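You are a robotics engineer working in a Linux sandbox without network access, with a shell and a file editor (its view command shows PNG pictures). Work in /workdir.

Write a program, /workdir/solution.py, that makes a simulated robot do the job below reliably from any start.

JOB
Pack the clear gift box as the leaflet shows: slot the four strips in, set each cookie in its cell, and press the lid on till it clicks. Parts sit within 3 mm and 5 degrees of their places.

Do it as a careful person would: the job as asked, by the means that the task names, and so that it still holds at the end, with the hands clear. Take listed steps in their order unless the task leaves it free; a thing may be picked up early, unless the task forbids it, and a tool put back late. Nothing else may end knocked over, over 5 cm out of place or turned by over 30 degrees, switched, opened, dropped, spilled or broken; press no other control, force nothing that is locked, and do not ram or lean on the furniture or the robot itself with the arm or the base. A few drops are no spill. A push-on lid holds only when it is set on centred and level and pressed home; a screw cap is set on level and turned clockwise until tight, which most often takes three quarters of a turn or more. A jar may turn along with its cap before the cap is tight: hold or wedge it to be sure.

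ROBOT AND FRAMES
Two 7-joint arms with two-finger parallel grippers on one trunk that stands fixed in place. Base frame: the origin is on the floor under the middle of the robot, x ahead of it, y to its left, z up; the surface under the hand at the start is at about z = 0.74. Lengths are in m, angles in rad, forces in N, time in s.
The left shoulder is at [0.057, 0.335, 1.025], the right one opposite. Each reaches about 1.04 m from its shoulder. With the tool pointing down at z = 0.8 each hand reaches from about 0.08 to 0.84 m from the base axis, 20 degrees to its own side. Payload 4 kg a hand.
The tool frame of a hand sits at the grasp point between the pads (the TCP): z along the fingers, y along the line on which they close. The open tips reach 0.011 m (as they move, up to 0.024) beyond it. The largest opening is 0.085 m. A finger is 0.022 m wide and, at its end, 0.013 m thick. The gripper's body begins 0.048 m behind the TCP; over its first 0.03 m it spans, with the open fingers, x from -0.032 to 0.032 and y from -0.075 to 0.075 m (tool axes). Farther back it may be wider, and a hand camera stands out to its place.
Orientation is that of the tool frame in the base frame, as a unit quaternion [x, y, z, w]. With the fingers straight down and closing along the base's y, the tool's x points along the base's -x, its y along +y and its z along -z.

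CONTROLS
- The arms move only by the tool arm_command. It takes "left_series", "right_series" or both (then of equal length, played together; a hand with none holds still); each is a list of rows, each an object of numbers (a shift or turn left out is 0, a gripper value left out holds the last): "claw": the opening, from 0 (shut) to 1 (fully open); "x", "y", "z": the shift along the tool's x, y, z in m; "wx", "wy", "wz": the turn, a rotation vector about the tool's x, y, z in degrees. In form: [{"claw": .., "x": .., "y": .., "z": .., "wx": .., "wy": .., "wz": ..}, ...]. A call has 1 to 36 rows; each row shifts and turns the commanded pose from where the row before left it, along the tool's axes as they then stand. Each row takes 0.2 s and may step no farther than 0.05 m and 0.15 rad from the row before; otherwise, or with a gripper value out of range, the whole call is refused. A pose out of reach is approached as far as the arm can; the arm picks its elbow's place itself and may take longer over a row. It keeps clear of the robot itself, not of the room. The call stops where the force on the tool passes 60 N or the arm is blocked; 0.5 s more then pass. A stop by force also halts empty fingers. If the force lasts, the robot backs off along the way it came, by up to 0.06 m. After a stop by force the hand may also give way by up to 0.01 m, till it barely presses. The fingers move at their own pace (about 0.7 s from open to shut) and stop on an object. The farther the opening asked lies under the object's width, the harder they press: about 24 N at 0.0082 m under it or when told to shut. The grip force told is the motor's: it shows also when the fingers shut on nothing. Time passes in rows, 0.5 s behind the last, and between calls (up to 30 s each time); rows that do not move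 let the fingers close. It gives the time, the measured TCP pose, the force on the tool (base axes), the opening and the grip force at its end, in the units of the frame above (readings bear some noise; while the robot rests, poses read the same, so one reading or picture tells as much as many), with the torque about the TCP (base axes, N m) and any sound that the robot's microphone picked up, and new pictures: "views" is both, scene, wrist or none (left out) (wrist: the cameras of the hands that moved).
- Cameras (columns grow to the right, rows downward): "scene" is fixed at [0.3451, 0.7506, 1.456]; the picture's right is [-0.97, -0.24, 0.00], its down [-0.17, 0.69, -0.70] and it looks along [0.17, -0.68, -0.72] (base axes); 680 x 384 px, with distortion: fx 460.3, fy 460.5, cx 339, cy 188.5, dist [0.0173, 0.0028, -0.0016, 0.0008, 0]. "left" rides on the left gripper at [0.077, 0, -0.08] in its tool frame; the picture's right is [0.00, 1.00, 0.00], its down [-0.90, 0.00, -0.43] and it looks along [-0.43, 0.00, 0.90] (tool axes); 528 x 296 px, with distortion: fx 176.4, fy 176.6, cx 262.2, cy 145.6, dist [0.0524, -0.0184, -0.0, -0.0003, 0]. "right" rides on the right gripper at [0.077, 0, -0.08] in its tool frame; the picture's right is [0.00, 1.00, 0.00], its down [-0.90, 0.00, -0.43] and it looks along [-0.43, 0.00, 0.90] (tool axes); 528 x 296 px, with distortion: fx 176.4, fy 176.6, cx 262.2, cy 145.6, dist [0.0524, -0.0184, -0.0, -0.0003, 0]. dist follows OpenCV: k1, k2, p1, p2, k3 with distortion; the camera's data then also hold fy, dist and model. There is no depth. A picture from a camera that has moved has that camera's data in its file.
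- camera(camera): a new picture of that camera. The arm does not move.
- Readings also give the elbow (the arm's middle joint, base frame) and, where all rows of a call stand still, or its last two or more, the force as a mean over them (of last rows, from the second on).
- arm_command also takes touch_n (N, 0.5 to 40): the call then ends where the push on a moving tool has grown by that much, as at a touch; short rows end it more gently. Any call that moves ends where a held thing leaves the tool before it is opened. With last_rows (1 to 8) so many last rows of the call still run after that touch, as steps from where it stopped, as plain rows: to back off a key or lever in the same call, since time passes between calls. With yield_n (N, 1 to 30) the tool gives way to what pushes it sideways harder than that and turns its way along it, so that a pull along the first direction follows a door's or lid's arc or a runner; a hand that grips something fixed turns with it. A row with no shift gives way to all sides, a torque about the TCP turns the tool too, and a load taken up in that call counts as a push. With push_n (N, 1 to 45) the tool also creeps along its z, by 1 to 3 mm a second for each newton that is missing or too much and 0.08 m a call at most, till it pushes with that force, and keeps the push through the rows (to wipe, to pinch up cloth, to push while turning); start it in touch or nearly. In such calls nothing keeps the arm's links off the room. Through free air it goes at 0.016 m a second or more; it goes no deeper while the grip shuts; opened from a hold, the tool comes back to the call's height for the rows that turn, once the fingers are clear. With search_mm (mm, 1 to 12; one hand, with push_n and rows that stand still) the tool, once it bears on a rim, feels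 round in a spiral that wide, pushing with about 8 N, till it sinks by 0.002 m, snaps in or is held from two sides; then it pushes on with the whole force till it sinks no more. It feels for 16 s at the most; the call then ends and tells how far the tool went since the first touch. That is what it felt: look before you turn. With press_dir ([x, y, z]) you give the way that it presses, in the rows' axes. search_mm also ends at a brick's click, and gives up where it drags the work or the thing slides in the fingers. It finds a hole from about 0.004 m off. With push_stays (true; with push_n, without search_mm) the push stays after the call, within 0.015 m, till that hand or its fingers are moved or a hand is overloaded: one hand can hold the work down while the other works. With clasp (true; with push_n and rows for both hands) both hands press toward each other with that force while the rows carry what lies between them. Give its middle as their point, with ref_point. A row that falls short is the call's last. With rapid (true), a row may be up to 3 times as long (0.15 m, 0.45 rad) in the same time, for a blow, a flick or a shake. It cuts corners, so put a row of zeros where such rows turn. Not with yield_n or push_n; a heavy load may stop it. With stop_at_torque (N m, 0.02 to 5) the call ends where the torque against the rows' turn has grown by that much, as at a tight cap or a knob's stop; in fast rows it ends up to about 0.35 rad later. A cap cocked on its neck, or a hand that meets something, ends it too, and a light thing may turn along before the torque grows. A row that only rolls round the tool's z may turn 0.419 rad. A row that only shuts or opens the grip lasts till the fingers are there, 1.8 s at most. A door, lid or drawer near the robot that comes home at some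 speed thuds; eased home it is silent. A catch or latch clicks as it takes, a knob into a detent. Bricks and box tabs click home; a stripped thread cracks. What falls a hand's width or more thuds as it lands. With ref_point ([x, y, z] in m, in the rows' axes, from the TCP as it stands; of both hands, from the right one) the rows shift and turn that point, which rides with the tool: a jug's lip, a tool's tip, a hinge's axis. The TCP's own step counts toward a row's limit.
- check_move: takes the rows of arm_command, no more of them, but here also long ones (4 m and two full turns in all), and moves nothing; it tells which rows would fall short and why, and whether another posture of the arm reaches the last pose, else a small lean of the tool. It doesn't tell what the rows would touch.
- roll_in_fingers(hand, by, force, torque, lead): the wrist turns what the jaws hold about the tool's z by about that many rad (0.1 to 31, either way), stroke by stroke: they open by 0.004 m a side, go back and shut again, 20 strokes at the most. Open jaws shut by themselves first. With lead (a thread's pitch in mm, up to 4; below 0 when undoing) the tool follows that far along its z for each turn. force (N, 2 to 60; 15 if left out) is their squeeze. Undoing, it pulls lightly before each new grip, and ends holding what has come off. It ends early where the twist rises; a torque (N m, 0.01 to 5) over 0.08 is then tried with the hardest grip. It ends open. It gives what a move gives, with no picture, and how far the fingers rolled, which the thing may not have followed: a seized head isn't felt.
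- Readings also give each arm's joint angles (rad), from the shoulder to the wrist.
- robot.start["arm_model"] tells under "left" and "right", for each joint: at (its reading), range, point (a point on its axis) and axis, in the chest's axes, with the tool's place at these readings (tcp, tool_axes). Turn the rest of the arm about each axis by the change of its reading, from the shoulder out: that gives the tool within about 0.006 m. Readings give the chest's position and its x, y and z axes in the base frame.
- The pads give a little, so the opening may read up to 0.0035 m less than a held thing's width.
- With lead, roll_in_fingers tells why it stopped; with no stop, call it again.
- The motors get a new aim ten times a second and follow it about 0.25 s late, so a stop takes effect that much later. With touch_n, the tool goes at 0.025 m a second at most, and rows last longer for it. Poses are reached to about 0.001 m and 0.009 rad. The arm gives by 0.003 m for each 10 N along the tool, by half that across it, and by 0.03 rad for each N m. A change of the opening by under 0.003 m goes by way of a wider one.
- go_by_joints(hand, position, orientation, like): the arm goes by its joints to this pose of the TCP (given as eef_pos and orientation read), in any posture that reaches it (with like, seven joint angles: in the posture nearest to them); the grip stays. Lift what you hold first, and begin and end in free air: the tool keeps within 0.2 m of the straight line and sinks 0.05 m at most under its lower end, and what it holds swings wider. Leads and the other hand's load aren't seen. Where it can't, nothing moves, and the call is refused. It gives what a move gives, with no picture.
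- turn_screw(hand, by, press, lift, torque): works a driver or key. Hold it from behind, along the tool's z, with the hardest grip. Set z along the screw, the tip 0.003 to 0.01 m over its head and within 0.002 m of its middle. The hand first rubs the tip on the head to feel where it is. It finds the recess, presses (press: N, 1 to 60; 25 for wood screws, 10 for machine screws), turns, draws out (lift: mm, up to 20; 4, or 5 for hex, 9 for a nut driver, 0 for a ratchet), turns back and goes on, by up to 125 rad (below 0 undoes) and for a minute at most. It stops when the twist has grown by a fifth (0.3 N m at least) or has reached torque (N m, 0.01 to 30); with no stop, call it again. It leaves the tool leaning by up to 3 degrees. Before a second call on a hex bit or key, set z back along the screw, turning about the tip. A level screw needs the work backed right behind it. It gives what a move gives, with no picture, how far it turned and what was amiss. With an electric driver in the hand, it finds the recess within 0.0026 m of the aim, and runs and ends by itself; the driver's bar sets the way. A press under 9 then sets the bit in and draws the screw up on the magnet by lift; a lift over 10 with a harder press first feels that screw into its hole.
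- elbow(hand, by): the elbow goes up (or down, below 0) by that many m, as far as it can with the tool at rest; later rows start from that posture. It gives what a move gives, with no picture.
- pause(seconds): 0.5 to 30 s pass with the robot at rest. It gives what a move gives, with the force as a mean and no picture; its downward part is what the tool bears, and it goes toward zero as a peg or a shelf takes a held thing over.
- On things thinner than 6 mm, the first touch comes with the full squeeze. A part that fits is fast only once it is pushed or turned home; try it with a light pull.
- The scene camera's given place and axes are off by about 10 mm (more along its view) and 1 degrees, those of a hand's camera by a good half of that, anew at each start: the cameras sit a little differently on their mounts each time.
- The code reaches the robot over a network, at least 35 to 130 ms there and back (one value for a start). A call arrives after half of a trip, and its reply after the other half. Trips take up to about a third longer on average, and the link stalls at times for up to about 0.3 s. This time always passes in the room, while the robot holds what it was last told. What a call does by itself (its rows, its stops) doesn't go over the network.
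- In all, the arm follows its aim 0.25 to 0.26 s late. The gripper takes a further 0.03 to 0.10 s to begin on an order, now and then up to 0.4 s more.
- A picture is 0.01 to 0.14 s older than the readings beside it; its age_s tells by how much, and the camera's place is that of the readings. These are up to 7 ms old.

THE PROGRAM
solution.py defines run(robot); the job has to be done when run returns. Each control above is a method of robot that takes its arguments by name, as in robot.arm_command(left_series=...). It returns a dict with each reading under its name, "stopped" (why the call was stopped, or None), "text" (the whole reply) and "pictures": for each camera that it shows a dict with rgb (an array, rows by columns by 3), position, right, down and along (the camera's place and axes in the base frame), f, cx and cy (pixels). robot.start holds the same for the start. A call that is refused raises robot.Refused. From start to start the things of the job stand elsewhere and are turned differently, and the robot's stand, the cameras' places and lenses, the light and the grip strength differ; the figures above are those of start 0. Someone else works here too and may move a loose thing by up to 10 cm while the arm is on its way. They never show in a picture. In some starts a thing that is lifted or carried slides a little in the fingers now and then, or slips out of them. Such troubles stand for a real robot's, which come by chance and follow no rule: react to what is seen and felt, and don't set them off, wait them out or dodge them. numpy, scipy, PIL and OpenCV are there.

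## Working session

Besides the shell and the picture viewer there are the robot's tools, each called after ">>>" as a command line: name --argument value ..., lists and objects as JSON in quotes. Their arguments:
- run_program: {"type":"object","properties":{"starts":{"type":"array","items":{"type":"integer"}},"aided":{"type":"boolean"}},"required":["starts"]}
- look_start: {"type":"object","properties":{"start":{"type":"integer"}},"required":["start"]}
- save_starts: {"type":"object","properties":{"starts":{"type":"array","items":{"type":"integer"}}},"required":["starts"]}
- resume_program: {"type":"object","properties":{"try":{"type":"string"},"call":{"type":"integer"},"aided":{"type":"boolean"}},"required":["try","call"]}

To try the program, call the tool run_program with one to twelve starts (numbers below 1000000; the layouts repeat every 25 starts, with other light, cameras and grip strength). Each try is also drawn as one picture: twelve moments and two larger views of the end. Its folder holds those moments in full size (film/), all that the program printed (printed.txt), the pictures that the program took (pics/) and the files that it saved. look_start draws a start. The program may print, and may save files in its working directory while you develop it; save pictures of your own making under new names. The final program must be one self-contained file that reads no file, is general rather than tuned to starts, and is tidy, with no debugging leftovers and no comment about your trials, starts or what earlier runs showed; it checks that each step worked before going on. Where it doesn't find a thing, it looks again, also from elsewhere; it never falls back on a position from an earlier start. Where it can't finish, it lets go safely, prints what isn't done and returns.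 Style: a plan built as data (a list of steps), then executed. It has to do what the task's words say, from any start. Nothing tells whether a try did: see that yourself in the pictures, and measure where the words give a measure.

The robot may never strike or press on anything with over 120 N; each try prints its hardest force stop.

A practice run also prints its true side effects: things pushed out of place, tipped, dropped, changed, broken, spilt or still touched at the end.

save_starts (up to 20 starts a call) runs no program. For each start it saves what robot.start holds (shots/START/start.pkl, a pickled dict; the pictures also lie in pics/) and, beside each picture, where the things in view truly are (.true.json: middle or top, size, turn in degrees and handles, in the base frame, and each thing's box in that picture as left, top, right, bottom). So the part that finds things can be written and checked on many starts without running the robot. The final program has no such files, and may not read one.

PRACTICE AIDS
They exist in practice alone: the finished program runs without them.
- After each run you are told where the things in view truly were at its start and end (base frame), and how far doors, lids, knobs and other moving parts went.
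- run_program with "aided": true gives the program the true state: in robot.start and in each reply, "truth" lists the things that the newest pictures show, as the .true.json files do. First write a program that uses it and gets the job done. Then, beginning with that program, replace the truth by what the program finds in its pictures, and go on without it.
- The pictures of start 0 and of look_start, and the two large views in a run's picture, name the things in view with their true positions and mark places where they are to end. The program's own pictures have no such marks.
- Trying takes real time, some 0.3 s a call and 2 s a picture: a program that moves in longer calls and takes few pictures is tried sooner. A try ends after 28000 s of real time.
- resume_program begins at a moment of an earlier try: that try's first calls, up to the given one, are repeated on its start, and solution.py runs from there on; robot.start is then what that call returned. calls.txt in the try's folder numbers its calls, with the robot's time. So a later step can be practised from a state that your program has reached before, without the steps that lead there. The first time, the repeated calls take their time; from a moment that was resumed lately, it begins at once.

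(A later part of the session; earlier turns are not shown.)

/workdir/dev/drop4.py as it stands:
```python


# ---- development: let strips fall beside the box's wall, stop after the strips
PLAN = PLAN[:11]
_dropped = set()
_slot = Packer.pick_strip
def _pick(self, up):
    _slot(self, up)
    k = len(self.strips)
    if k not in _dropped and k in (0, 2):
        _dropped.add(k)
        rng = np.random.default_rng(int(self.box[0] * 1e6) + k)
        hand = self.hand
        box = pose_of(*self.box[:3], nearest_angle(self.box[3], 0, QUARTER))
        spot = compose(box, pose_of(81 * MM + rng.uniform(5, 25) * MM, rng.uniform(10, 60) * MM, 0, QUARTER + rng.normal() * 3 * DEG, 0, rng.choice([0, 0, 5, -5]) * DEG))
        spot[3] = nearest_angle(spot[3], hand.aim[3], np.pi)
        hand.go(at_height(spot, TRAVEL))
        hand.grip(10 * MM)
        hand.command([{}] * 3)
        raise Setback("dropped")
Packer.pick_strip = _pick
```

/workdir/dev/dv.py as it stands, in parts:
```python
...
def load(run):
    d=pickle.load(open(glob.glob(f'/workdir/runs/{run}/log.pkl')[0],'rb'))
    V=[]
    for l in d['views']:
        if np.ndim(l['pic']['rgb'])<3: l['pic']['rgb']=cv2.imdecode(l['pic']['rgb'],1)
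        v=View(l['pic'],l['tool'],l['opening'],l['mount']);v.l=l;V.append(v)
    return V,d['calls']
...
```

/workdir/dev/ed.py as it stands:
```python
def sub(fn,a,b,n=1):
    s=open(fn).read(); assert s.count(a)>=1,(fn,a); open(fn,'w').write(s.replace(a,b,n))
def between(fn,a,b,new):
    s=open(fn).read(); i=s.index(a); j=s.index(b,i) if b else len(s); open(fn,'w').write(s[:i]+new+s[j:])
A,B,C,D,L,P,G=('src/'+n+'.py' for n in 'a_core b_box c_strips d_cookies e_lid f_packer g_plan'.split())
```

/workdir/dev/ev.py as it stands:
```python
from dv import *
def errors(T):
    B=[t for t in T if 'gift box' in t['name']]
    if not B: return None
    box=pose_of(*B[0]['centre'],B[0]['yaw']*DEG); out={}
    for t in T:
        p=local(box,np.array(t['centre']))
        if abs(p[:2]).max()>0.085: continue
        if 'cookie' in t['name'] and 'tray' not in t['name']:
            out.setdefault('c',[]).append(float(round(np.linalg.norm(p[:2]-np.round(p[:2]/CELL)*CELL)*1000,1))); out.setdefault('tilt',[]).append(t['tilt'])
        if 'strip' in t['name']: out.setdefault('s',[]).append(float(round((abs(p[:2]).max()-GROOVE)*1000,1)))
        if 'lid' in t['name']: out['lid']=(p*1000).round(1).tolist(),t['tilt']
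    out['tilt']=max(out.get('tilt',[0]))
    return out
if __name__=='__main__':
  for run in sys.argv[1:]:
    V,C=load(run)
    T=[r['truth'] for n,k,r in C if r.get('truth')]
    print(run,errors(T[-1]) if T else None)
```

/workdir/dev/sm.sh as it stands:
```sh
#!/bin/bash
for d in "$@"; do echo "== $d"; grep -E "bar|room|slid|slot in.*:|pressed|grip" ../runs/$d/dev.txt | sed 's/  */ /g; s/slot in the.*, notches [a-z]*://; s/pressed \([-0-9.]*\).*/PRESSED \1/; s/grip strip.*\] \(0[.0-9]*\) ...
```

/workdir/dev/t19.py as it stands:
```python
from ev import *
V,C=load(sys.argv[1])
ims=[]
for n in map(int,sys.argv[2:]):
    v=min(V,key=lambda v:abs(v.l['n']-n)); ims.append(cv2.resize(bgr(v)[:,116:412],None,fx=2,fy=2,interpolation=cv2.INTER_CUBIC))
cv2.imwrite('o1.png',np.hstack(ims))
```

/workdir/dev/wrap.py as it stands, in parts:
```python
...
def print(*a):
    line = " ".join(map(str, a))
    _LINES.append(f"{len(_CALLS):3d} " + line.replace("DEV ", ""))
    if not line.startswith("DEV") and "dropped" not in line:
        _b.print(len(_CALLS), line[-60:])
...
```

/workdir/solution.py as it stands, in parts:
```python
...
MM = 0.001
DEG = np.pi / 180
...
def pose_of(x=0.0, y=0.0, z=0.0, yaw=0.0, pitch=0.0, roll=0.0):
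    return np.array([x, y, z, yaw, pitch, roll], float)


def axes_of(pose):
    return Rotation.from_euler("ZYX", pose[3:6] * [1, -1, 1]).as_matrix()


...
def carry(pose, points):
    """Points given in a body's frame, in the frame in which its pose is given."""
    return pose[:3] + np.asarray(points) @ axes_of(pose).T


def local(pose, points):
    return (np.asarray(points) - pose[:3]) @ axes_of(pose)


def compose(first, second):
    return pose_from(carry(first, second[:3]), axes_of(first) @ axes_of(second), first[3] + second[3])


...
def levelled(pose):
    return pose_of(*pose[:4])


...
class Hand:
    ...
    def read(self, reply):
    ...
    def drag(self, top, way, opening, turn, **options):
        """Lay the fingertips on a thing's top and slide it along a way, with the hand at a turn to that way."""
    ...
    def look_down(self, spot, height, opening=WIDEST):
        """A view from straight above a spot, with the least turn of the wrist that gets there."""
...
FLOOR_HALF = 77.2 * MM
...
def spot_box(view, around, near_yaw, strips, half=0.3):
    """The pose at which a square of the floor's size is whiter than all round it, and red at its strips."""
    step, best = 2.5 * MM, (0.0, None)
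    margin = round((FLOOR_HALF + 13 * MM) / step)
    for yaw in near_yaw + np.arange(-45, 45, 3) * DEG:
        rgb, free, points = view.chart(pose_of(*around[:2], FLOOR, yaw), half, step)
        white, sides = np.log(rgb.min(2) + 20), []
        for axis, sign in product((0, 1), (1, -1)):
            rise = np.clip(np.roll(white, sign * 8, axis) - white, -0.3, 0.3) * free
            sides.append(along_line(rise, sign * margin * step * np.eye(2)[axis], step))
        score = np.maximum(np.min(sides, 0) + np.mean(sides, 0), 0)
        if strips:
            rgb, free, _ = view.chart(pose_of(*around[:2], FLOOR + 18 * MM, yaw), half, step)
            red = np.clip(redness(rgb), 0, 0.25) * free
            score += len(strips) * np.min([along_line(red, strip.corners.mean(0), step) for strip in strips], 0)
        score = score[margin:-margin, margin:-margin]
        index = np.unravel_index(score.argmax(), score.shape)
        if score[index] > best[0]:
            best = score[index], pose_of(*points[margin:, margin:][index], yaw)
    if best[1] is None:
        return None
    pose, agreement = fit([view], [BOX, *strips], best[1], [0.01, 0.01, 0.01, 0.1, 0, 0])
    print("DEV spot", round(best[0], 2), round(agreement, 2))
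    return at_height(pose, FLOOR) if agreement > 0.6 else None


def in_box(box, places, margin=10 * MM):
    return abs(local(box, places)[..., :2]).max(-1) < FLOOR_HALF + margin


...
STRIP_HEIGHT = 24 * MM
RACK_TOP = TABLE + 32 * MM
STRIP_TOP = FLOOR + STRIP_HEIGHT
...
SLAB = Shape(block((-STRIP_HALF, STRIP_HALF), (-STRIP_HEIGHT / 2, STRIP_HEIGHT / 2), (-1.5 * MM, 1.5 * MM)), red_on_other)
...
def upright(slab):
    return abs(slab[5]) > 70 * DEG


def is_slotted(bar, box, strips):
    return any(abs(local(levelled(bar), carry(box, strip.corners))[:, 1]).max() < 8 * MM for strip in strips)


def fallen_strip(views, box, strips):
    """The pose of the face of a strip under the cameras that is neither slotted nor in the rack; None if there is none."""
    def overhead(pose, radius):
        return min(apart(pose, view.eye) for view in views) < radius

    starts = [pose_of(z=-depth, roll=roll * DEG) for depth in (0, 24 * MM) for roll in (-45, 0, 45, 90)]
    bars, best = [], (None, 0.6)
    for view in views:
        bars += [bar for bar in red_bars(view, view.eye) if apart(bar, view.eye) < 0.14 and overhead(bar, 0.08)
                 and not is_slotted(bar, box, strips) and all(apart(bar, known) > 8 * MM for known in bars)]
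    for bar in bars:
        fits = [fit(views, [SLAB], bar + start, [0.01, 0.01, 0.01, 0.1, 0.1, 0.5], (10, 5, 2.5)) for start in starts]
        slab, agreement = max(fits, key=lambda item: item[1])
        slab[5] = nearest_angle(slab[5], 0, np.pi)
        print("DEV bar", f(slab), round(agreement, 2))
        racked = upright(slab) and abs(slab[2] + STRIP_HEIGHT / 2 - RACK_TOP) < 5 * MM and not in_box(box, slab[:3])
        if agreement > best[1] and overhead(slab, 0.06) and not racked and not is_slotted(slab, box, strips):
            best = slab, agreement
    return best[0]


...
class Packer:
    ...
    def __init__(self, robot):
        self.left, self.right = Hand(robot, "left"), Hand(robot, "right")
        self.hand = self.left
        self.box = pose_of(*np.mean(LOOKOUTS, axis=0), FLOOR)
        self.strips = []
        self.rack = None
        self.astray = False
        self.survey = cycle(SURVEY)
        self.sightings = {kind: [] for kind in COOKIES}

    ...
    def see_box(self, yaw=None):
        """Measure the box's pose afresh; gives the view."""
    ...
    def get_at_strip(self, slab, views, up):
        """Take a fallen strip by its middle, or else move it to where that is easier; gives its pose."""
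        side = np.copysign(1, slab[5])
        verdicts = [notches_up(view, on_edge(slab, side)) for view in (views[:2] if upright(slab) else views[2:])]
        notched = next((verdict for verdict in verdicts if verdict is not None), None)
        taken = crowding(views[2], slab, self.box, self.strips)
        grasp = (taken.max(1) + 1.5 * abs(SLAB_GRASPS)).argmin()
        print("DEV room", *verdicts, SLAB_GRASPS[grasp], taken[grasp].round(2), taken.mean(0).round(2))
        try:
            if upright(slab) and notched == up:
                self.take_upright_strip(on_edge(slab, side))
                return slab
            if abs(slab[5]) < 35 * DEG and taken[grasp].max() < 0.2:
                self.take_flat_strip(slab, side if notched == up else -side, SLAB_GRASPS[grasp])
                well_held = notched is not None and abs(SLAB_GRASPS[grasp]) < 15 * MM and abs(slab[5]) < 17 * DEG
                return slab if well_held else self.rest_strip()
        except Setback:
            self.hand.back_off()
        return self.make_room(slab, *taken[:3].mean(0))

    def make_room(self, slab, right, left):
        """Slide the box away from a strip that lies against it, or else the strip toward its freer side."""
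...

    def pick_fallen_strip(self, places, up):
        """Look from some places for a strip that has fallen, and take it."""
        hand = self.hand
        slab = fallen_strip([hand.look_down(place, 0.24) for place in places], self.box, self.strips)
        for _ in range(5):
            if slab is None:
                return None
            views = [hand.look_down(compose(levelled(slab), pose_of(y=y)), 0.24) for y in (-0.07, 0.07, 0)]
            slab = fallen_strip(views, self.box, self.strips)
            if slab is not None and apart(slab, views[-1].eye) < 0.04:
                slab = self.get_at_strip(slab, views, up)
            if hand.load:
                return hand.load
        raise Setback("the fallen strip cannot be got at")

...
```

```bash
cd /workdir/dev; for r in 2002 1053 1055 1056 1073 1074; do echo "== $r"; grep -E "room|slid|dropped|grip strip|pressed|box \[" ../runs/037_start$r/dev.txt | sed 's/  */ /g; s/slot in the.*, notches [a-z]*://; s/grip strip.*\] \(0[.0-9]*\) .*/grip \1/; s/pressed.*/P/' | awk '!/ box /||($0 ~ /box \[ ?-?[0-9][0-9]/)' | cut -c1-52 | tr '\n' '|'; echo; done; echo; sed 's/  */ /g' ../runs/037_start1064/dev.txt | awk '$1>=150 && $1<=275' | cut -c1-80 | tr '\n' '|' | cut -c1-2500
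```

```text
== 2002
 47 grip 0.0029| 51  dropped| 66 room False -0.012 [0.21 0.62] [0.55 0.64]| 69 slide [-34.7 4.9] 0.3 True| 71 slid [-34.9 4.6 0.9 -0.2 0.2 0.1] [0.7 0.4 4.4] | 74 box [-35.7 4.7 0. -9.2] 0.36 1.0 1.0| 80 room False -0.03 [0. 0.] [0.54 0. ]| 83 grip 0.0| 88 slide [-15.8 2.2] -2.5 True| 89 slid [-15.7 1.6 0.7 -0. 0.1 0. ] [1.4 0.1 2.8] N| 96 room True 0.0 [0.23 0.25] [0.24 0.24]| 99 slide [ 7.3 -1. ] -1.3 True|100 slid [ 6.7 -1.1 0.5 -0.1 0.2 0.2] [-1.9 -0.1 3.8|107 room True -0.03 [0. 0.] [0.47 0. ]|110 grip 0.024|121 room True 0.0 [0. 0.] [0. 0.]|124 grip 0.0241|129 grip 0.0032|136 grip 0.0027|141 box [16.1 -1.6 0. 10.5] 0.6 0.99 0.99|150 P|156 grip 0.0031|168 P|174 grip 0.0031|178  dropped|193 room True 0.0 [0. 0.75] [0. 0.76]|196 slide [-34.6 5.2] 0.5 True|198 slid [-33.9 5. 0.7 -0.1 -0.3 -0.1] [2.7 0.6 3.4]|201 box [-33.2 5.2 0. 0.8] 0.22 0.99 0.99|207 room True 0.0 [0. 0.] [0. 0.]|210 grip 0.0|215 slide [-6.9 1. ] -1.6 True|216 slid [-6. 0.3 0.7 0. -0.3 -0. ] [1.4 0.2 2.8] No|223 room False 0.055 [0. 0.12] [0. 0.34]|230 slide [12.4 -1.9] -1.7 True|231 slid [13. -2. 0.8 0.1 0.2 0.1] [-2. 0.6 4.5] Non|238 room False -0.012 [0. 0.] [0.12 0. ]|241 grip 0.024|246 grip 0.0031|253 grip 0.003|258 box [18.7 -3.8 0. -5.9] 0.21 0.98 0.98|267 P|273 grip 0.003|285 P|
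== 1053
 47 grip 0.0031| 51  dropped| 66 room False 0.055 [0. 0.] [0. 0.7]| 69 grip 0.024| 80 room False 0.0 [0. 0.] [0. 0.]| 83 grip 0.0239| 88 grip 0.0029| 95 grip 0.0028|109 P|115 grip 0.003|127 P|133 grip 0.0027|137  dropped|152 room None None 0.055 [0. 0.] [0. 0.32]|155 slide [-34.5 5.9] 0.2 True|157 slid [-33.3 5.3 0.7 -0.1 -0.2 0.1] [-0.2 0.8 4.4|160 box [-32. 5.4 0. -12.2] 0.11 0.99 0.99|166 room None False 0.0 [0. 0.] [0. 0.]|170 grip 0.003|182 P|194 grip 0.0028|208 P|
== 1055
 47 grip 0.0024| 51  dropped| 66 room True 0.055 [0. 0.39] [0.01 0.74]| 69 slide [18.4 -1. ] -2.1 True| 70 slid [19.3 -1.6 0.7 -0.1 0. -0.1] [-1.3 -0.5 6.6| 77 room False 0.0 [0. 0.] [0. 0.]| 80 grip 0.0| 85 slide [-7. 0.3] 0.3 True| 86 slid [-5.7 -0.3 0.4 0.1 -0.2 0.1] [1.8 1. 4.8] N| 93 room False 0.055 [0. 0.23] [0. 0.88]| 96 slide [21.9 -1.1] -2.6 True| 97 slid [21.8 -0.4 0.7 0.2 0. 0. ] [-1.3 0.7 5.6] N|104 room True 0.0 [0. 0.] [0.05 0.02]|107 grip 0.0239|112 grip 0.0026|119 grip 0.0032|124 box [17.4 -0.9 0. 0.6] 0.56 1.0 1.0|133 P|139 grip 0.0028|151 P|157 grip 0.0026|161  dropped|176 room False None 0.0 [0. 0.62] [0. 0.67]|184 slide [-35. -0.2] 0.4 True|186 slid [-36.6 -0. 0.9 -0. -0. 0.1] [0.4 1.3 5.8] N|189 box [10.6 -2.1 0. 0.6] 0.32 0.49 0.49|199 room None False 0.0 [0. 0.] [0. 0.]|203 grip 0.0029|215 P|225 grip 0.0028|237 P|
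== 1056
 51 grip 0.0027| 55  dropped| 70 room True 0.055 [0. 0.] [0. 0.7]| 73 grip 0.0236| 84 room True 0.0 [0. 0.] [0. 0.]| 87 grip 0.024| 92 grip 0.0034| 99 grip 0.003|113 P|119 grip 0.0031|131 P|137 grip 0.0028|141  dropped|156 room False False 0.055 [0. 0.] [0. 0.57]|164 slide [-34.6 5.5] 0.8 True|166 slid [-32.9 4.8 0.6 -0.1 -0.2 0.1] [ 1.8 -0.9 5.|169 box [-35.5 5.6 0. 2. ] 0.1 0.97 0.97|175 room False False 0.0 [0. 0.] [0. 0.]|179 grip 0.0025|191 P|211 grip 0.0031|223 P|
== 1073
 47 grip 0.003| 51  dropped| 66 grip 0.0029| 80 P|100 room True -0.055 [0. 0.87] [0.18 0.96]|103 slide [-34.9 -2.4] 0.5 True|105 slid [-34.6 -3.2 1. 0. 0.2 0.1] [ 0.7 -0.8 2.6] |108 box [ 16.3 -6.6 0. -16.9] 0.16 0.4 0.4|118 room True 0.0 [0. 0.] [0.18 0. ]|121 grip 0.024|126 grip 0.0033|133 grip 0.0028|147 P|153 grip 0.0026|157  dropped|172 room False 0.0 [0. 0.75] [0. 0.76]|175 slide [-34.9 2.6] 0.6 True|177 slid [-34. 1.8 0.8 -0. 0. 0. ] [2.3 1.4 2.6] Non|180 box [ 17.3 -2.5 0. -12.2] 0.12 0.56 0.56|190 room True 0.0 [0. 0.] [0. 0.]|193 grip 0.0|198 slide [-7. 0.5] -1.3 True|199 slid [-5.6 0.4 0.6 -0.1 0.2 -0.1] [1.7 0.5 4. ] |206 room True 0.0 [0. 0.38] [0. 0.36]|209 slide [12.6 -0.9] -1.4 True|210 slid [11.4 -0.2 0.8 0.4 -0.2 0.3] [-0.7 0.6 3.7]|217 room True 0.0 [0. 0.] [0. 0.]|220 grip 0.024|225 grip 0.0028|232 grip 0.0031|237 box [19.6 -1.9 0. -5.8] 0.2 0.95 0.95|246 P|252 grip 0.0028|264 P|
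== 1074
 47 grip 0.0029| 51  dropped| 66 room True 0.055 [0. 0.36] [0. 0.86]| 69 slide [-34.9 2.5] 0.2 True| 71 slid [-32.8 1.7 0.8 0.2 0. -0.2] [ 1.6 -0.1 2.4]| 74 box [-34.3 2. 0. -17. ] 0.27 1.0 1.0| 80 room True 0.0 [0. 0.] [0.01 0. ]| 83 grip 0.0239| 88 grip 0.0027| 95 grip 0.0028|109 P|115 grip 0.0027|129 P|135 grip 0.0027|139  dropped|154 room False -0.012 [0. 0.5] [0. 0.55]|157 slide [14.9 -1.9] -2.0 True|158 slid [14.7 -1.8 0.7 -0.3 0.1 0. ] [-1.2 0.5 3.2]|165 room True 0.0 [0. 0.] [0. 0.]|168 grip 0.0|173 slide [-6.9 0.9] -1.5 True|174 slid [-6.5 0.6 0.8 0.3 -0.3 -0.1] [1.7 0.3 3.3] |181 room True 0.055 [0. 0.42] [0. 0.53]|184 slide [15. -2.] -5.1 True|185 slid [15. -1.3 0.8 0. -0. 0.1] [-1.6 -0.3 3.7] N|192 room True 0.0 [0. 0.] [0. 0.]|195 grip 0.024|200 grip 0.0033|207 grip 0.0027|212 box [19.1 -2.5 0. 1.2] 0.22 0.97 0.97|221 P|227 grip 0.0027|241 P|

150 pressed 0.7 [-0.2 -0.3 1. ]|150 done press down the far strip, notches up|154 strip [710.9 93.7 772. 91.4 -0. 0. ] 0.98|156 grip strip [-0.3 -0.1 -8.8 0. -0. -0. ] 0.0025 [0.1 0.7 0.4]|160 slot in the left strip, notches down: dropped|169 bar [744.5 94.3 760.9 91.2 0.1 87.8] 0.88|169 bar [510.1 144.5 759.9 82.4 5.2 89.3] 0.92|169 bar [744.5 94.3 760.9 91.2 0.1 87.8] 0.88|173 strip [743.6 94.4 772. 91.2 -0. 0. ] 0.98|175 grip strip [-0.1 0.2 -8.9 -0. 0.5 1.1] 0.003 [ 0. -0.1 0.8]|178 box [0.1 0.3 0. 0.5] 0.94 0.94 0.94|178 held [-0.1 0.5 -8.9 0. -0. 0. ] 0.85|180 held [-0.1 0.5 -8.9 0. -0. -0. ] 0.83|180 stands [ 0. -0.3 -0. ] 0.86|182 entry [ 0.3 0.1 26.2 -0.1 0. 0. ] False|183 home [-0. 0.5 0.5 -0.1 0. 0. ] [-0.4 0.3 -0.1]|185 done slot in the left strip, notches down|187 pressed 0.6 [-0.8 -0.6 2.1]|187 done press down the left strip, notches down|203 bar [507.4 144.9 758.3 82.4 5.1 -76.5] 0.75|219 bar [507.6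 144.6 757.7 82.4 5. -76.6] 0.75|233 bar [508. 144.6 756.8 82.3 4.8 -76.7] 0.76|233 bar [512.9 148. 754.2 82.5 4.7 70.8] 0.7|239 bar [510. 143.5 760.1 82.4 5.1 88.6] 0.94|253 bar [507.5 144.7 757.5 82.4 5. -76.5] 0.76|267 slot in the right strip, notches down: no strip was found|
```

View /workdir/runs/037_start1064/film.png

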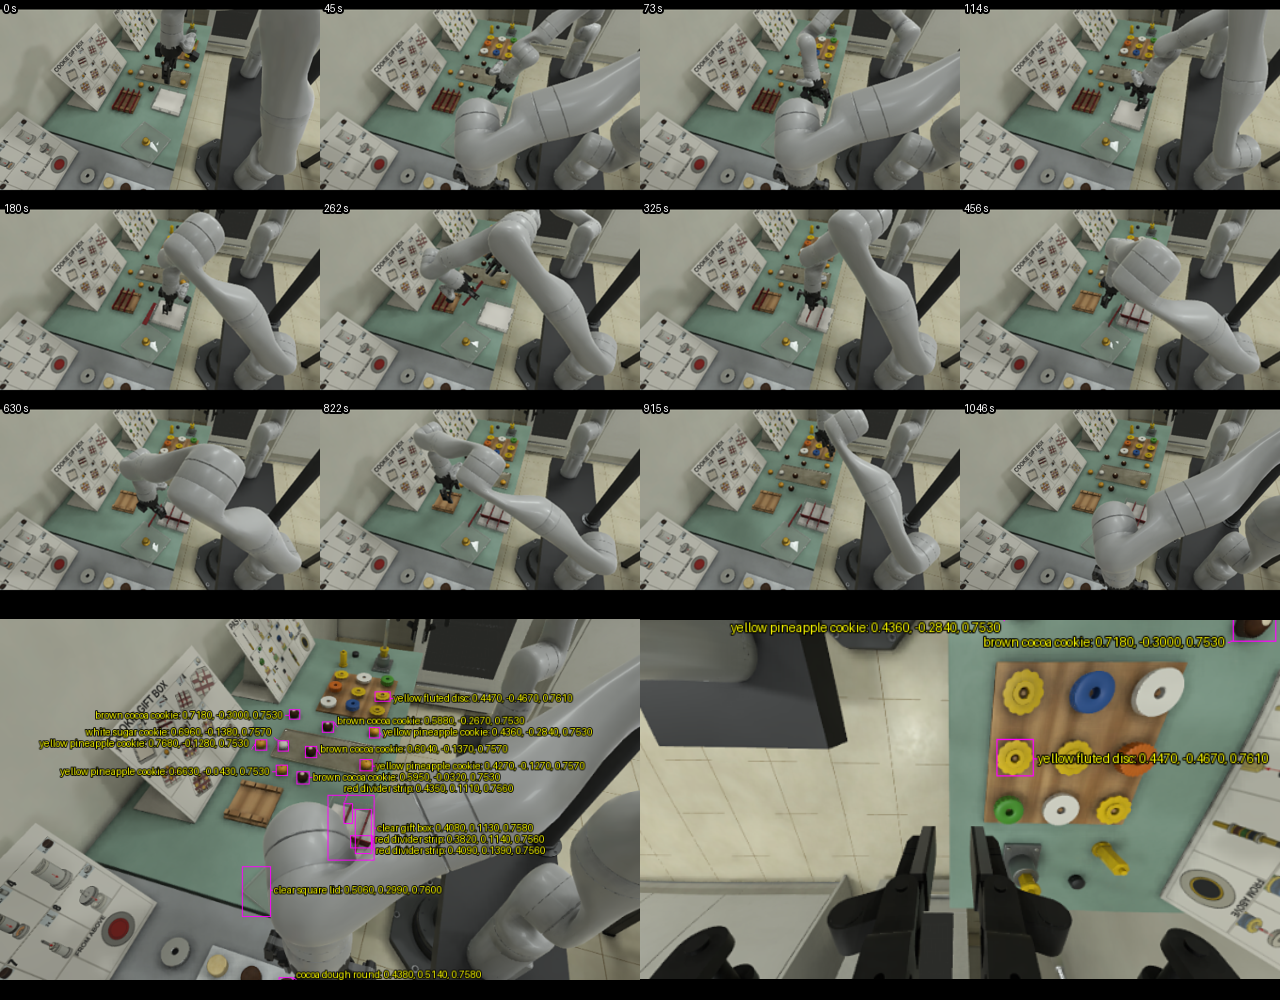

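```bash
cd /workdir/dev; cat > t20.py <<'E'
from ev import *
V,C=load(sys.argv[1]); a,b=int(sys.argv[2]),int(sys.argv[3])
last=None
for i,(n,k,r) in enumerate(C):
    if not a<=i+1<=b: continue
    T=r.get('truth') or []
    s=[(t['name'][:5],t['centre'],t['yaw'],t['tilt']) for t in T if 'gift box' in t['name'] or ('divider' in t['name'] and abs(t['centre'][2]-.756)>.0015 and abs(t['centre'][2]-.76)>.0015)]
    if s!=last and s: print(i+1,n,np.round(r.get('left_eef_pos',[0]),4),r.get('left_grip_width'),s); last=s
E
python t20.py 037_start1074 150 200; sed 's/  */ /g' ../runs/037_start1074/dev.txt | awk '$1>=154 && $1<=196 && (!/bar/ || /bar \[5[0-9][0-9]/)' | cut -c1-90; python t19.py 037_start1074 154 165 181
```

```text
150 camera [0] None [('clear', [0.435, 0.072, 0.758], -99.0, 0), ('red d', [0.549, 0.075, 0.741], -97.0, 90)]
157 arm_command [0.5533 0.0736 0.7669] 0.0 [('clear', [0.435, 0.072, 0.758], -99.0, 0), ('red d', [0.549, 0.075, 0.742], -97.0, 90)]
158 arm_command [0.5678 0.0719 0.7668] 0.0 [('clear', [0.435, 0.072, 0.758], -99.0, 0), ('red d', [0.561, 0.074, 0.741], -97.0, 90)]
168 arm_command [0.5611 0.0727 0.7713] 0.0 [('clear', [0.454, 0.069, 0.758], -99.0, 0), ('red d', [0.561, 0.074, 0.741], -97.0, 90)]
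169 arm_command [0.5608 0.0727 0.7723] 0.0101 [('clear', [0.455, 0.069, 0.758], -99.0, 0), ('red d', [0.561, 0.074, 0.741], -97.0, 90)]
174 arm_command [0.5516 0.0749 0.7669] 0.0001 [('clear', [0.455, 0.069, 0.758], -99.0, 0), ('red d', [0.556, 0.074, 0.741], -97.0, 90)]
175 arm_command [0.5501 0.0755 0.7701] 0.0001 [('clear', [0.455, 0.069, 0.758], -99.0, 0), ('red d', [0.556, 0.074, 0.741], -98.0, 90)]
176 arm_command [0.5645 0.0735 0.8855] 0.0854 [('clear', [0.454, 0.069, 0.758], -99.0, 0), ('red d', [0.556, 0.074, 0.741], -98.0, 90)]
185 arm_command [0.5754 0.0724 0.7669] 0.0001 [('clear', [0.454, 0.069, 0.758], -99.0, 0), ('red d', [0.566, 0.073, 0.741], -97.0, 90)]
194 arm_command [0.5668 0.0727 0.7634] 0.03 [('clear', [0.453, 0.069, 0.758], -99.0, 0), ('red d', [0.566, 0.073, 0.741], -97.0, 90)]
195 arm_command [0.5669 0.0723 0.7639] 0.024 [('clear', [0.453, 0.069, 0.758], -99.0, 0), ('red d', [0.567, 0.072, 0.742], -97.0, 90)]
196 arm_command [0.5672 0.072  0.8346] 0.024 [('clear', [0.453, 0.069, 0.758], -99.0, 0), ('red d', [0.567, 0.072, 0.812], -97.0, 90)]
197 arm_command [0.5395 0.0996 0.8806] 0.024 [('clear', [0.453, 0.069, 0.758], -99.0, 0), ('red d', [0.534, 0.09, 0.861], 60.0, 90)]
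200 arm_command [0.5395 0.0996 0.8817] 0.024 [('clear', [0.453, 0.069, 0.758], -99.0, 0), ('red d', [0.534, 0.09, 0.862], 60.0, 90)]
154 bar [549.2 74.2 741.8 82.6 0. -10.6] 0.93
154 bar [549.2 74.2 741.7 82.6 0.1 -10.2] 0.93
154 room False -0.012 [0. 0.5] [0. 0.55]
157 slide [14.9 -1.9] -2.0 True
158 slid [14.7 -1.8 0.7 -0.3 0.1 0. ] [-1.2 0.5 3.2] None
165 bar [562. 73.9 741.8 82.7 0.1 7.6] 0.95
165 bar [562. 73.9 741.8 82.7 0.1 7.5] 0.95
165 room True 0.0 [0. 0.] [0. 0.]
168 grip strip [ -0. -12. -24.6 -0. -0. 90. ] 0.0 [-1.7 0.3 9.3]
173 slide [-6.9 0.9] -1.5 True
174 slid [-6.5 0.6 0.8 0.3 -0.3 -0.1] [1.7 0.3 3.3] None
181 bar [556.4 74.3 743.6 82.3 0.4 16.6] 0.91
181 bar [556.5 74.5 742.4 82.4 -0. 10.6] 0.88
181 room True 0.055 [0. 0.42] [0. 0.53]
184 slide [15. -2.] -5.1 True
185 slid [15. -1.3 0.8 0. -0. 0.1] [-1.6 -0.3 3.7] None
192 bar [566.9 72.7 741.8 82.7 0.1 6.9] 0.94
192 bar [566.9 72.7 741.8 82.7 0.1 6.9] 0.94
192 room True 0.0 [0. 0.] [0. 0.]
195 grip strip [ -0. -12. -21.3 0. -0. 90. ] 0.024 [0.1 0.6 2.7]
```

View /workdir/dev/o1.png

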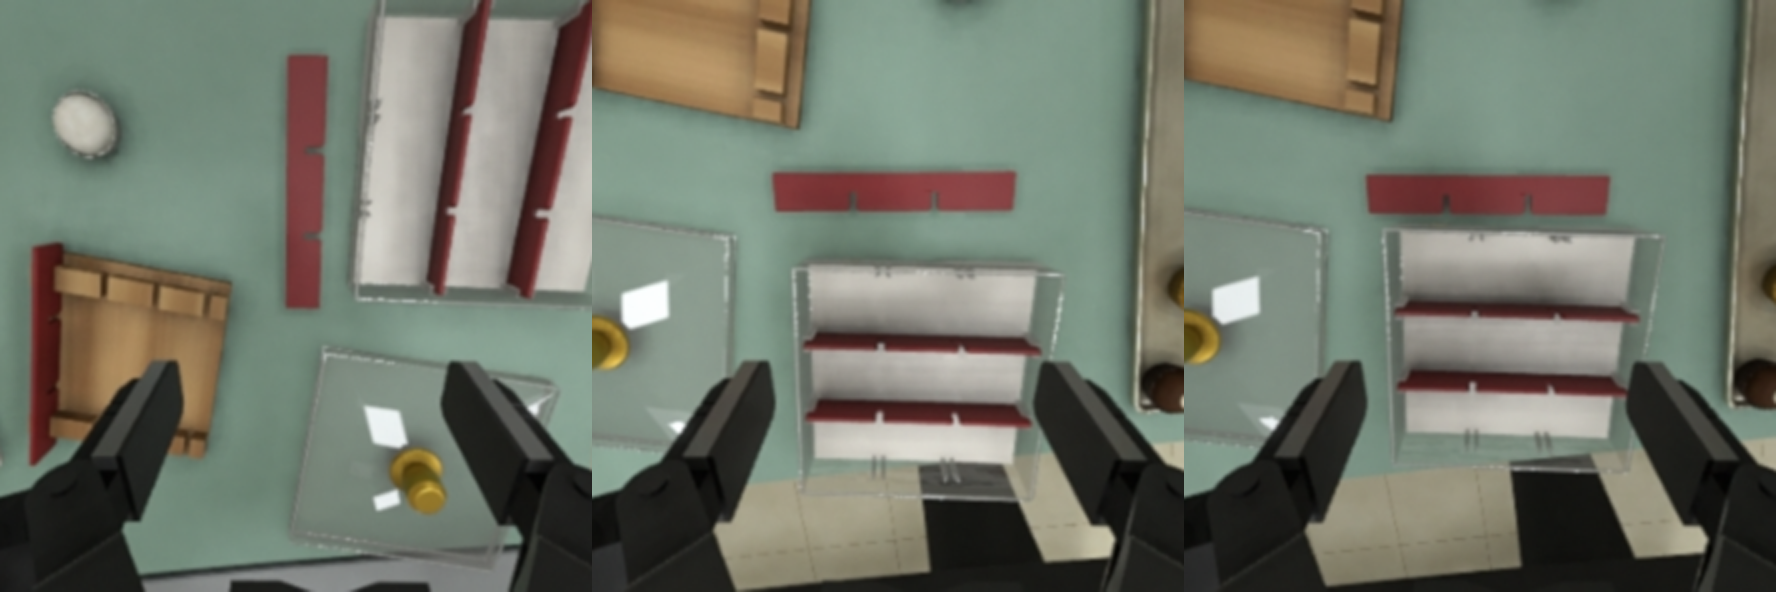

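```bash
cd /workdir/dev; cat > e6.py <<'E'
from ed import *
between(P,'''        return self.make_room(slab, *taken[:3].mean(0))
''','''    def pick_fallen_strip''','''        return self.slide_strip(slab, *taken[:3].mean(0))

    def slide_strip(self, slab, right, left):
        """Topple a fallen strip, or slide it toward the side that is less taken; gives its rough pose."""
        flat = abs(slab[5]) < 17 * DEG
        way = np.copysign(1, right - left - np.sin(2 * slab[5]) * (not flat)) * axes_of(levelled(slab))[:, 1]
        length = (7 + 15 * abs(right - left) if flat else 22) * MM
        top = slab + pose_of(*(8 if upright(slab) else 4) * MM * way[:2], carry(pose_of(roll=slab[5]), SLAB.corners)[:, 2].max())
        self.hand.drag(top, length * way, 0, 0, push_n=4)
        return slab + pose_of(*0.7 * length * way[:2])

    def slide_box_from(self, slab):
        """Slide the box a little away from a strip that has fallen so close to it that the fingers have no room."""
        place = local(self.box, slab[:3])[:2]
        length = min(FLOOR_HALF + 62 * MM - abs(place).max(), self.leeway)
        if length > 8 * MM and slab[2] < STRIP_TOP and not in_box(self.box, slab[:3], 3 * MM):
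            start = self.box
            self.box = compose(start, pose_of(*-length * np.trunc(place / abs(place).max())))
            self.leeway -= length
            self.hand.drag(start, self.box - start, 0, 0, push_n=4)
            self.see_box()

''')
sub(P,'''                return None
            views = [hand.look_down(compose(levelled''','''                return None
            self.slide_box_from(slab)
            views = [hand.look_down(compose(levelled''')
sub(P,'''        self.astray = False
        self.survey''','''        self.astray = False
        self.leeway = 45 * MM
        self.survey''')
sub(C,'''        racked = upright(slab) and abs(slab[2] + STRIP_HEIGHT / 2 - RACK_TOP) < 5 * MM and not in_box(box, slab[:3])
        if agreement > best[1] and overhead(slab, 0.06) and not racked and not is_slotted(slab, box, strips):''','''        if agreement > best[1] and overhead(slab, 0.06) and not is_racked(slab, box) and not is_slotted(slab, box, strips):''')
sub(C,'''def is_slotted(''','''def is_racked(slab, box):
    level = abs(slab[2] + STRIP_HEIGHT / 2 - RACK_TOP) < 5 * MM and abs(slab[4]) < 2.5 * DEG
    return level and upright(slab) and not in_box(box, slab[:3], 25 * MM)


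def is_slotted(''')
E
python e6.py; cat src/*.py wrap.py drop4.py | sed 's/k in (0, 2):/k == int(self.box[0] * 1e6) % 4 and not _dropped or k == 3 and not _dropped:/' > ../solution.py; python -c "import ast;ast.parse(open('../solution.py').read())"
```

```text
(no output)
```

>>> run_program --starts '[2002,1078,1080,1081,1064,1098,1099,1089]' --aided true

```text
start 2002: the program ran to its end; ended at 467 s after 188 calls; force stops 0; side effects: none; picture: runs/038_start2002/film.png
truly, at the start (base frame, m): clear gift box middle [0.426, 0.082, 0.758], turned -98.0 degrees; red divider strip middle [0.557, 0.163, 0.76], turned -98.0 degrees; red divider strip middle [0.59, 0.158, 0.76], turned -98.0 degrees; red divider strip middle [0.623, 0.154, 0.76], turned -98.0 degrees; red divider strip middle [0.655, 0.15, 0.76], turned -98.0 degrees; white sugar cookie middle [0.494, -0.134, 0.757], turned -116.0 degrees; yellow pineapple cookie middle [0.553, 0.038, 0.753], turned -177.0 degrees; yellow pineapple cookie middle [0.372, -0.233, 0.753], turned 81.0 degrees; yellow pineapple cookie middle [0.768, -0.18, 0.753], turned -115.0 degrees; yellow pineapple cookie middle [0.549, -0.234, 0.753], turned -146.0 degrees; brown cocoa cookie middle [0.368, -0.091, 0.757], turned 46.0 degrees; brown cocoa cookie middle [0.415, -0.153, 0.757], turned 81.0 degrees; brown cocoa cookie middle [0.635, -0.249, 0.753], turned -65.0 degrees; brown cocoa cookie middle [0.651, 0.015, 0.753], turned -39.0 degrees; clear square lid middle [0.419, 0.302, 0.76], turned 5.0 degrees; wooden strip rack middle [0.606, 0.156, 0.749], turned -98.0 degrees
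truly, at the end (base frame, m): clear gift box middle [0.383, 0.089, 0.758], turned -99.0 degrees; red divider strip middle [0.357, 0.094, 0.756], turned -99.0 degrees; red divider strip middle [0.409, 0.085, 0.756], turned -99.0 degrees; red divider strip middle [0.387, 0.115, 0.756], turned -9.0 degrees; red divider strip middle [0.379, 0.063, 0.756], turned -9.0 degrees; yellow pineapple cookie middle [0.553, 0.038, 0.753], turned -177.0 degrees; yellow pineapple cookie middle [0.372, -0.233, 0.753], turned 81.0 degrees; yellow pineapple cookie middle [0.768, -0.18, 0.753], turned -115.0 degrees; brown cocoa cookie middle [0.368, -0.091, 0.757], turned 46.0 degrees; brown cocoa cookie middle [0.415, -0.153, 0.757], turned 81.0 degrees; clear square lid middle [0.419, 0.302, 0.76], turned 5.0 degrees; green dotted ring middle [0.397, -0.503, 0.765], turned -90.0 degrees; yellow fluted disc middle [0.397, -0.417, 0.761], turned -90.0 degrees; cocoa dough round middle [0.388, 0.564, 0.758], turned -90.0 degrees; cocoa dough round middle [0.463, 0.564, 0.758], turned -90.0 degrees; yellow fluted disc middle [0.483, -0.417, 0.761], turned -90.0 degrees
48 ng left the tool; the commanded pose is now the measured one
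188 The box is packed and shut.

start 1078: the program ran to its end; ended at 389 s after 160 calls; force stops 0; side effects: none; picture: runs/038_start1078/film.png
truly, at the start (base frame, m): 
truly, at the end (base frame, m): clear gift box middle [0.492, 0.09, 0.758], turned -101.0 degrees; red divider strip middle [0.466, 0.095, 0.756], turned -101.0 degrees; red divider strip middle [0.518, 0.085, 0.756], turned -101.0 degrees; red divider strip middle [0.497, 0.116, 0.756], turned -11.0 degrees; red divider strip middle [0.487, 0.064, 0.756], turned 169.0 degrees; white sugar cookie middle [0.825, -0.093, 0.753], turned 174.0 degrees; yellow pineapple cookie middle [0.677, 0.078, 0.753], turned -22.0 degrees; yellow pineapple cookie middle [0.728, -0.216, 0.753], turned -131.0 degrees; yellow pineapple cookie middle [0.549, -0.14, 0.757], turned -30.0 degrees; brown cocoa cookie middle [0.451, -0.219, 0.753], turned 112.0 degrees; brown cocoa cookie middle [0.657, -0.071, 0.757], turned -164.0 degrees; brown cocoa cookie middle [0.572, -0.231, 0.753], turned 85.0 degrees; clear square lid middle [0.541, 0.337, 0.76], turned -24.0 degrees; green dotted ring middle [0.497, -0.503, 0.765], turned -90.0 degrees; cocoa dough round middle [0.488, 0.564, 0.758], turned -90.0 degrees; yellow fluted disc middle [0.497, -0.417, 0.761], turned -90.0 degrees
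160 The box is packed and shut.

start 1080: the program ran to its end; ended at 353 s after 153 calls; force stops 0; side effects: none; picture: runs/038_start1080/film.png
truly, at the start (base frame, m): 
truly, at the end (base frame, m): clear gift box middle [0.315, 0.077, 0.758], turned -93.0 degrees; red divider strip middle [0.288, 0.079, 0.756], turned -93.0 degrees; red divider strip middle [0.341, 0.076, 0.756], turned -93.0 degrees; red divider strip middle [0.316, 0.104, 0.756], turned -3.0 degrees; red divider strip middle [0.313, 0.051, 0.756], turned -3.0 degrees; yellow pineapple cookie middle [0.38, -0.141, 0.757], turned 70.0 degrees; yellow pineapple cookie middle [0.291, -0.222, 0.753], turned -82.0 degrees; yellow pineapple cookie middle [0.556, -0.108, 0.757], turned -23.0 degrees; yellow pineapple cookie middle [0.525, -0.229, 0.753], turned 98.0 degrees; brown cocoa cookie middle [0.273, -0.106, 0.753], turned 109.0 degrees; brown cocoa cookie middle [0.502, 0.04, 0.753], turned -146.0 degrees; brown cocoa cookie middle [0.617, 0.013, 0.753], turned 9.0 degrees; brown cocoa cookie middle [0.597, -0.284, 0.753], turned 112.0 degrees; clear square lid middle [0.379, 0.34, 0.76], turned -122.0 degrees; green dotted ring middle [0.347, -0.503, 0.765], turned -90.0 degrees; yellow fluted disc middle [0.347, -0.417, 0.761], turned -90.0 degrees
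153 The box is packed and shut.

start 1081: the program ran to its end; ended at 353 s after 155 calls; force stops 0; side effects: none; picture: runs/038_start1081/film.png
truly, at the start (base frame, m): 
truly, at the end (base frame, m): clear gift box middle [0.372, 0.023, 0.758], turned -94.0 degrees; red divider strip middle [0.345, 0.025, 0.756], turned -94.0 degrees; red divider strip middle [0.398, 0.021, 0.756], turned -94.0 degrees; red divider strip middle [0.374, 0.049, 0.756], turned 176.0 degrees; red divider strip middle [0.37, -0.004, 0.756], turned 176.0 degrees; white sugar cookie middle [0.453, -0.296, 0.753], turned 41.0 degrees; yellow pineapple cookie middle [0.585, -0.185, 0.757], turned -170.0 degrees; yellow pineapple cookie middle [0.463, -0.136, 0.757], turned 42.0 degrees; yellow pineapple cookie middle [0.679, -0.002, 0.753], turned -66.0 degrees; yellow pineapple cookie middle [0.574, -0.046, 0.753], turned 27.0 degrees; brown cocoa cookie middle [0.628, -0.301, 0.753], turned 88.0 degrees; brown cocoa cookie middle [0.712, -0.177, 0.753], turned -9.0 degrees; brown cocoa cookie middle [0.567, -0.296, 0.753], turned -123.0 degrees; brown cocoa cookie middle [0.472, -0.204, 0.757], turned -11.0 degrees; clear square lid middle [0.414, 0.247, 0.76], turned -81.0 degrees; yellow fluted disc middle [0.397, -0.467, 0.761], turned -90.0 degrees
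155 The box is packed and shut.

start 1064: the program ran to its end; ended at 345 s after 150 calls; force stops 0; side effects: none; picture: runs/038_start1064/film.png
truly, at the start (base frame, m): 
truly, at the end (base frame, m): clear gift box middle [0.47, 0.027, 0.758], turned -93.0 degrees; red divider strip middle [0.443, 0.028, 0.756], turned -93.0 degrees; red divider strip middle [0.496, 0.025, 0.756], turned -93.0 degrees; red divider strip middle [0.472, 0.054, 0.756], turned -3.0 degrees; red divider strip middle [0.468, 0.0, 0.756], turned -3.0 degrees; white sugar cookie middle [0.696, -0.138, 0.757], turned -141.0 degrees; yellow pineapple cookie middle [0.436, -0.284, 0.753], turned -32.0 degrees; yellow pineapple cookie middle [0.663, -0.043, 0.753], turned -156.0 degrees; yellow pineapple cookie middle [0.768, -0.128, 0.753], turned 135.0 degrees; yellow pineapple cookie middle [0.427, -0.127, 0.757], turned -44.0 degrees; brown cocoa cookie middle [0.604, -0.137, 0.757], turned 89.0 degrees; brown cocoa cookie middle [0.588, -0.267, 0.753], turned -12.0 degrees; brown cocoa cookie middle [0.595, -0.032, 0.753], turned -166.0 degrees; brown cocoa cookie middle [0.718, -0.3, 0.753], turned 135.0 degrees; clear square lid middle [0.506, 0.299, 0.76], turned 69.0 degrees; cocoa dough round middle [0.438, 0.514, 0.758], turned -90.0 degrees
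102 ng left the tool; the commanded pose is now the measured one
150 The box is packed and shut.

start 1098: the program ran to its end; ended at 729 s after 334 calls; force stops 0; side effects: none; picture: runs/038_start1098/film.png
truly, at the start (base frame, m): 
truly, at the end (base frame, m): clear gift box middle [0.382, 0.122, 0.758], turned -94.0 degrees; red divider strip middle [0.355, 0.124, 0.756], turned -94.0 degrees; red divider strip middle [0.408, 0.121, 0.756], turned -94.0 degrees; red divider strip middle [0.383, 0.149, 0.756], turned 176.0 degrees; red divider strip middle [0.379, 0.096, 0.756], turned 176.0 degrees; white sugar cookie middle [0.733, -0.041, 0.753], turned -93.0 degrees; yellow pineapple cookie middle [0.546, -0.184, 0.753], turned 130.0 degrees; yellow pineapple cookie middle [0.317, -0.053, 0.753], turned -20.0 degrees; yellow pineapple cookie middle [0.489, -0.029, 0.757], turned -145.0 degrees; yellow pineapple cookie middle [0.429, -0.094, 0.757], turned 147.0 degrees; brown cocoa cookie middle [0.677, 0.074, 0.753], turned 20.0 degrees; brown cocoa cookie middle [0.55, -0.097, 0.757], turned -49.0 degrees; brown cocoa cookie middle [0.607, -0.204, 0.753], turned -105.0 degrees; brown cocoa cookie middle [0.576, 0.083, 0.753], turned -27.0 degrees; clear square lid middle [0.407, 0.364, 0.76], turned -176.0 degrees; green dotted ring middle [0.397, -0.453, 0.765], turned -90.0 degrees
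168 slot in the far strip, notches up: no strip was found
256 ar strip, notches up: the strip does not go into its grooves
334 The box is packed and shut.

start 1099: the program ran to its end; ended at 450 s after 197 calls; force stops 0; side effects: none; picture: runs/038_start1099/film.png
truly, at the start (base frame, m): 
truly, at the end (base frame, m): clear gift box middle [0.397, 0.032, 0.758], turned -98.0 degrees; red divider strip middle [0.371, 0.036, 0.756], turned -98.0 degrees; red divider strip middle [0.423, 0.028, 0.756], turned -98.0 degrees; red divider strip middle [0.401, 0.058, 0.756], turned 172.0 degrees; red divider strip middle [0.393, 0.006, 0.756], turned 172.0 degrees; white sugar cookie middle [0.672, 0.022, 0.753], turned 136.0 degrees; yellow pineapple cookie middle [0.475, -0.114, 0.757], turned 140.0 degrees; yellow pineapple cookie middle [0.396, -0.296, 0.753], turned -153.0 degrees; yellow pineapple cookie middle [0.714, -0.3, 0.753], turned 119.0 degrees; yellow pineapple cookie middle [0.75, -0.164, 0.753], turned 97.0 degrees; brown cocoa cookie middle [0.406, -0.1, 0.757], turned 75.0 degrees; brown cocoa cookie middle [0.528, -0.251, 0.753], turned -105.0 degrees; brown cocoa cookie middle [0.651, -0.298, 0.753], turned 88.0 degrees; brown cocoa cookie middle [0.761, -0.018, 0.753], turned -30.0 degrees; clear square lid middle [0.488, 0.285, 0.76], turned -105.0 degrees; yellow fluted disc middle [0.447, -0.467, 0.761], turned -90.0 degrees
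22 e the right camera on the box: the views of the box disagree
85 ng left the tool; the commanded pose is now the measured one
197 The box is packed and shut.

start 1089: the program ran to its end; ended at 353 s after 147 calls; force stops 0; side effects: none; picture: runs/038_start1089/film.png
truly, at the start (base frame, m): 
truly, at the end (base frame, m): clear gift box middle [0.431, 0.03, 0.758], turned -93.0 degrees; red divider strip middle [0.404, 0.032, 0.756], turned -93.0 degrees; red divider strip middle [0.457, 0.029, 0.756], turned -93.0 degrees; red divider strip middle [0.432, 0.057, 0.756], turned -3.0 degrees; red divider strip middle [0.429, 0.004, 0.756], turned -3.0 degrees; white sugar cookie middle [0.696, -0.138, 0.757], turned -141.0 degrees; yellow pineapple cookie middle [0.436, -0.284, 0.753], turned -32.0 degrees; yellow pineapple cookie middle [0.663, -0.043, 0.753], turned -156.0 degrees; yellow pineapple cookie middle [0.768, -0.128, 0.753], turned 135.0 degrees; yellow pineapple cookie middle [0.427, -0.127, 0.757], turned -44.0 degrees; brown cocoa cookie middle [0.604, -0.137, 0.757], turned 89.0 degrees; brown cocoa cookie middle [0.588, -0.267, 0.753], turned -12.0 degrees; brown cocoa cookie middle [0.595, -0.032, 0.753], turned -166.0 degrees; brown cocoa cookie middle [0.718, -0.3, 0.753], turned 135.0 degrees; clear square lid middle [0.507, 0.298, 0.76], turned 69.0 degrees; cocoa dough round middle [0.438, 0.514, 0.758], turned -90.0 degrees
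147 The box is packed and shut.
```

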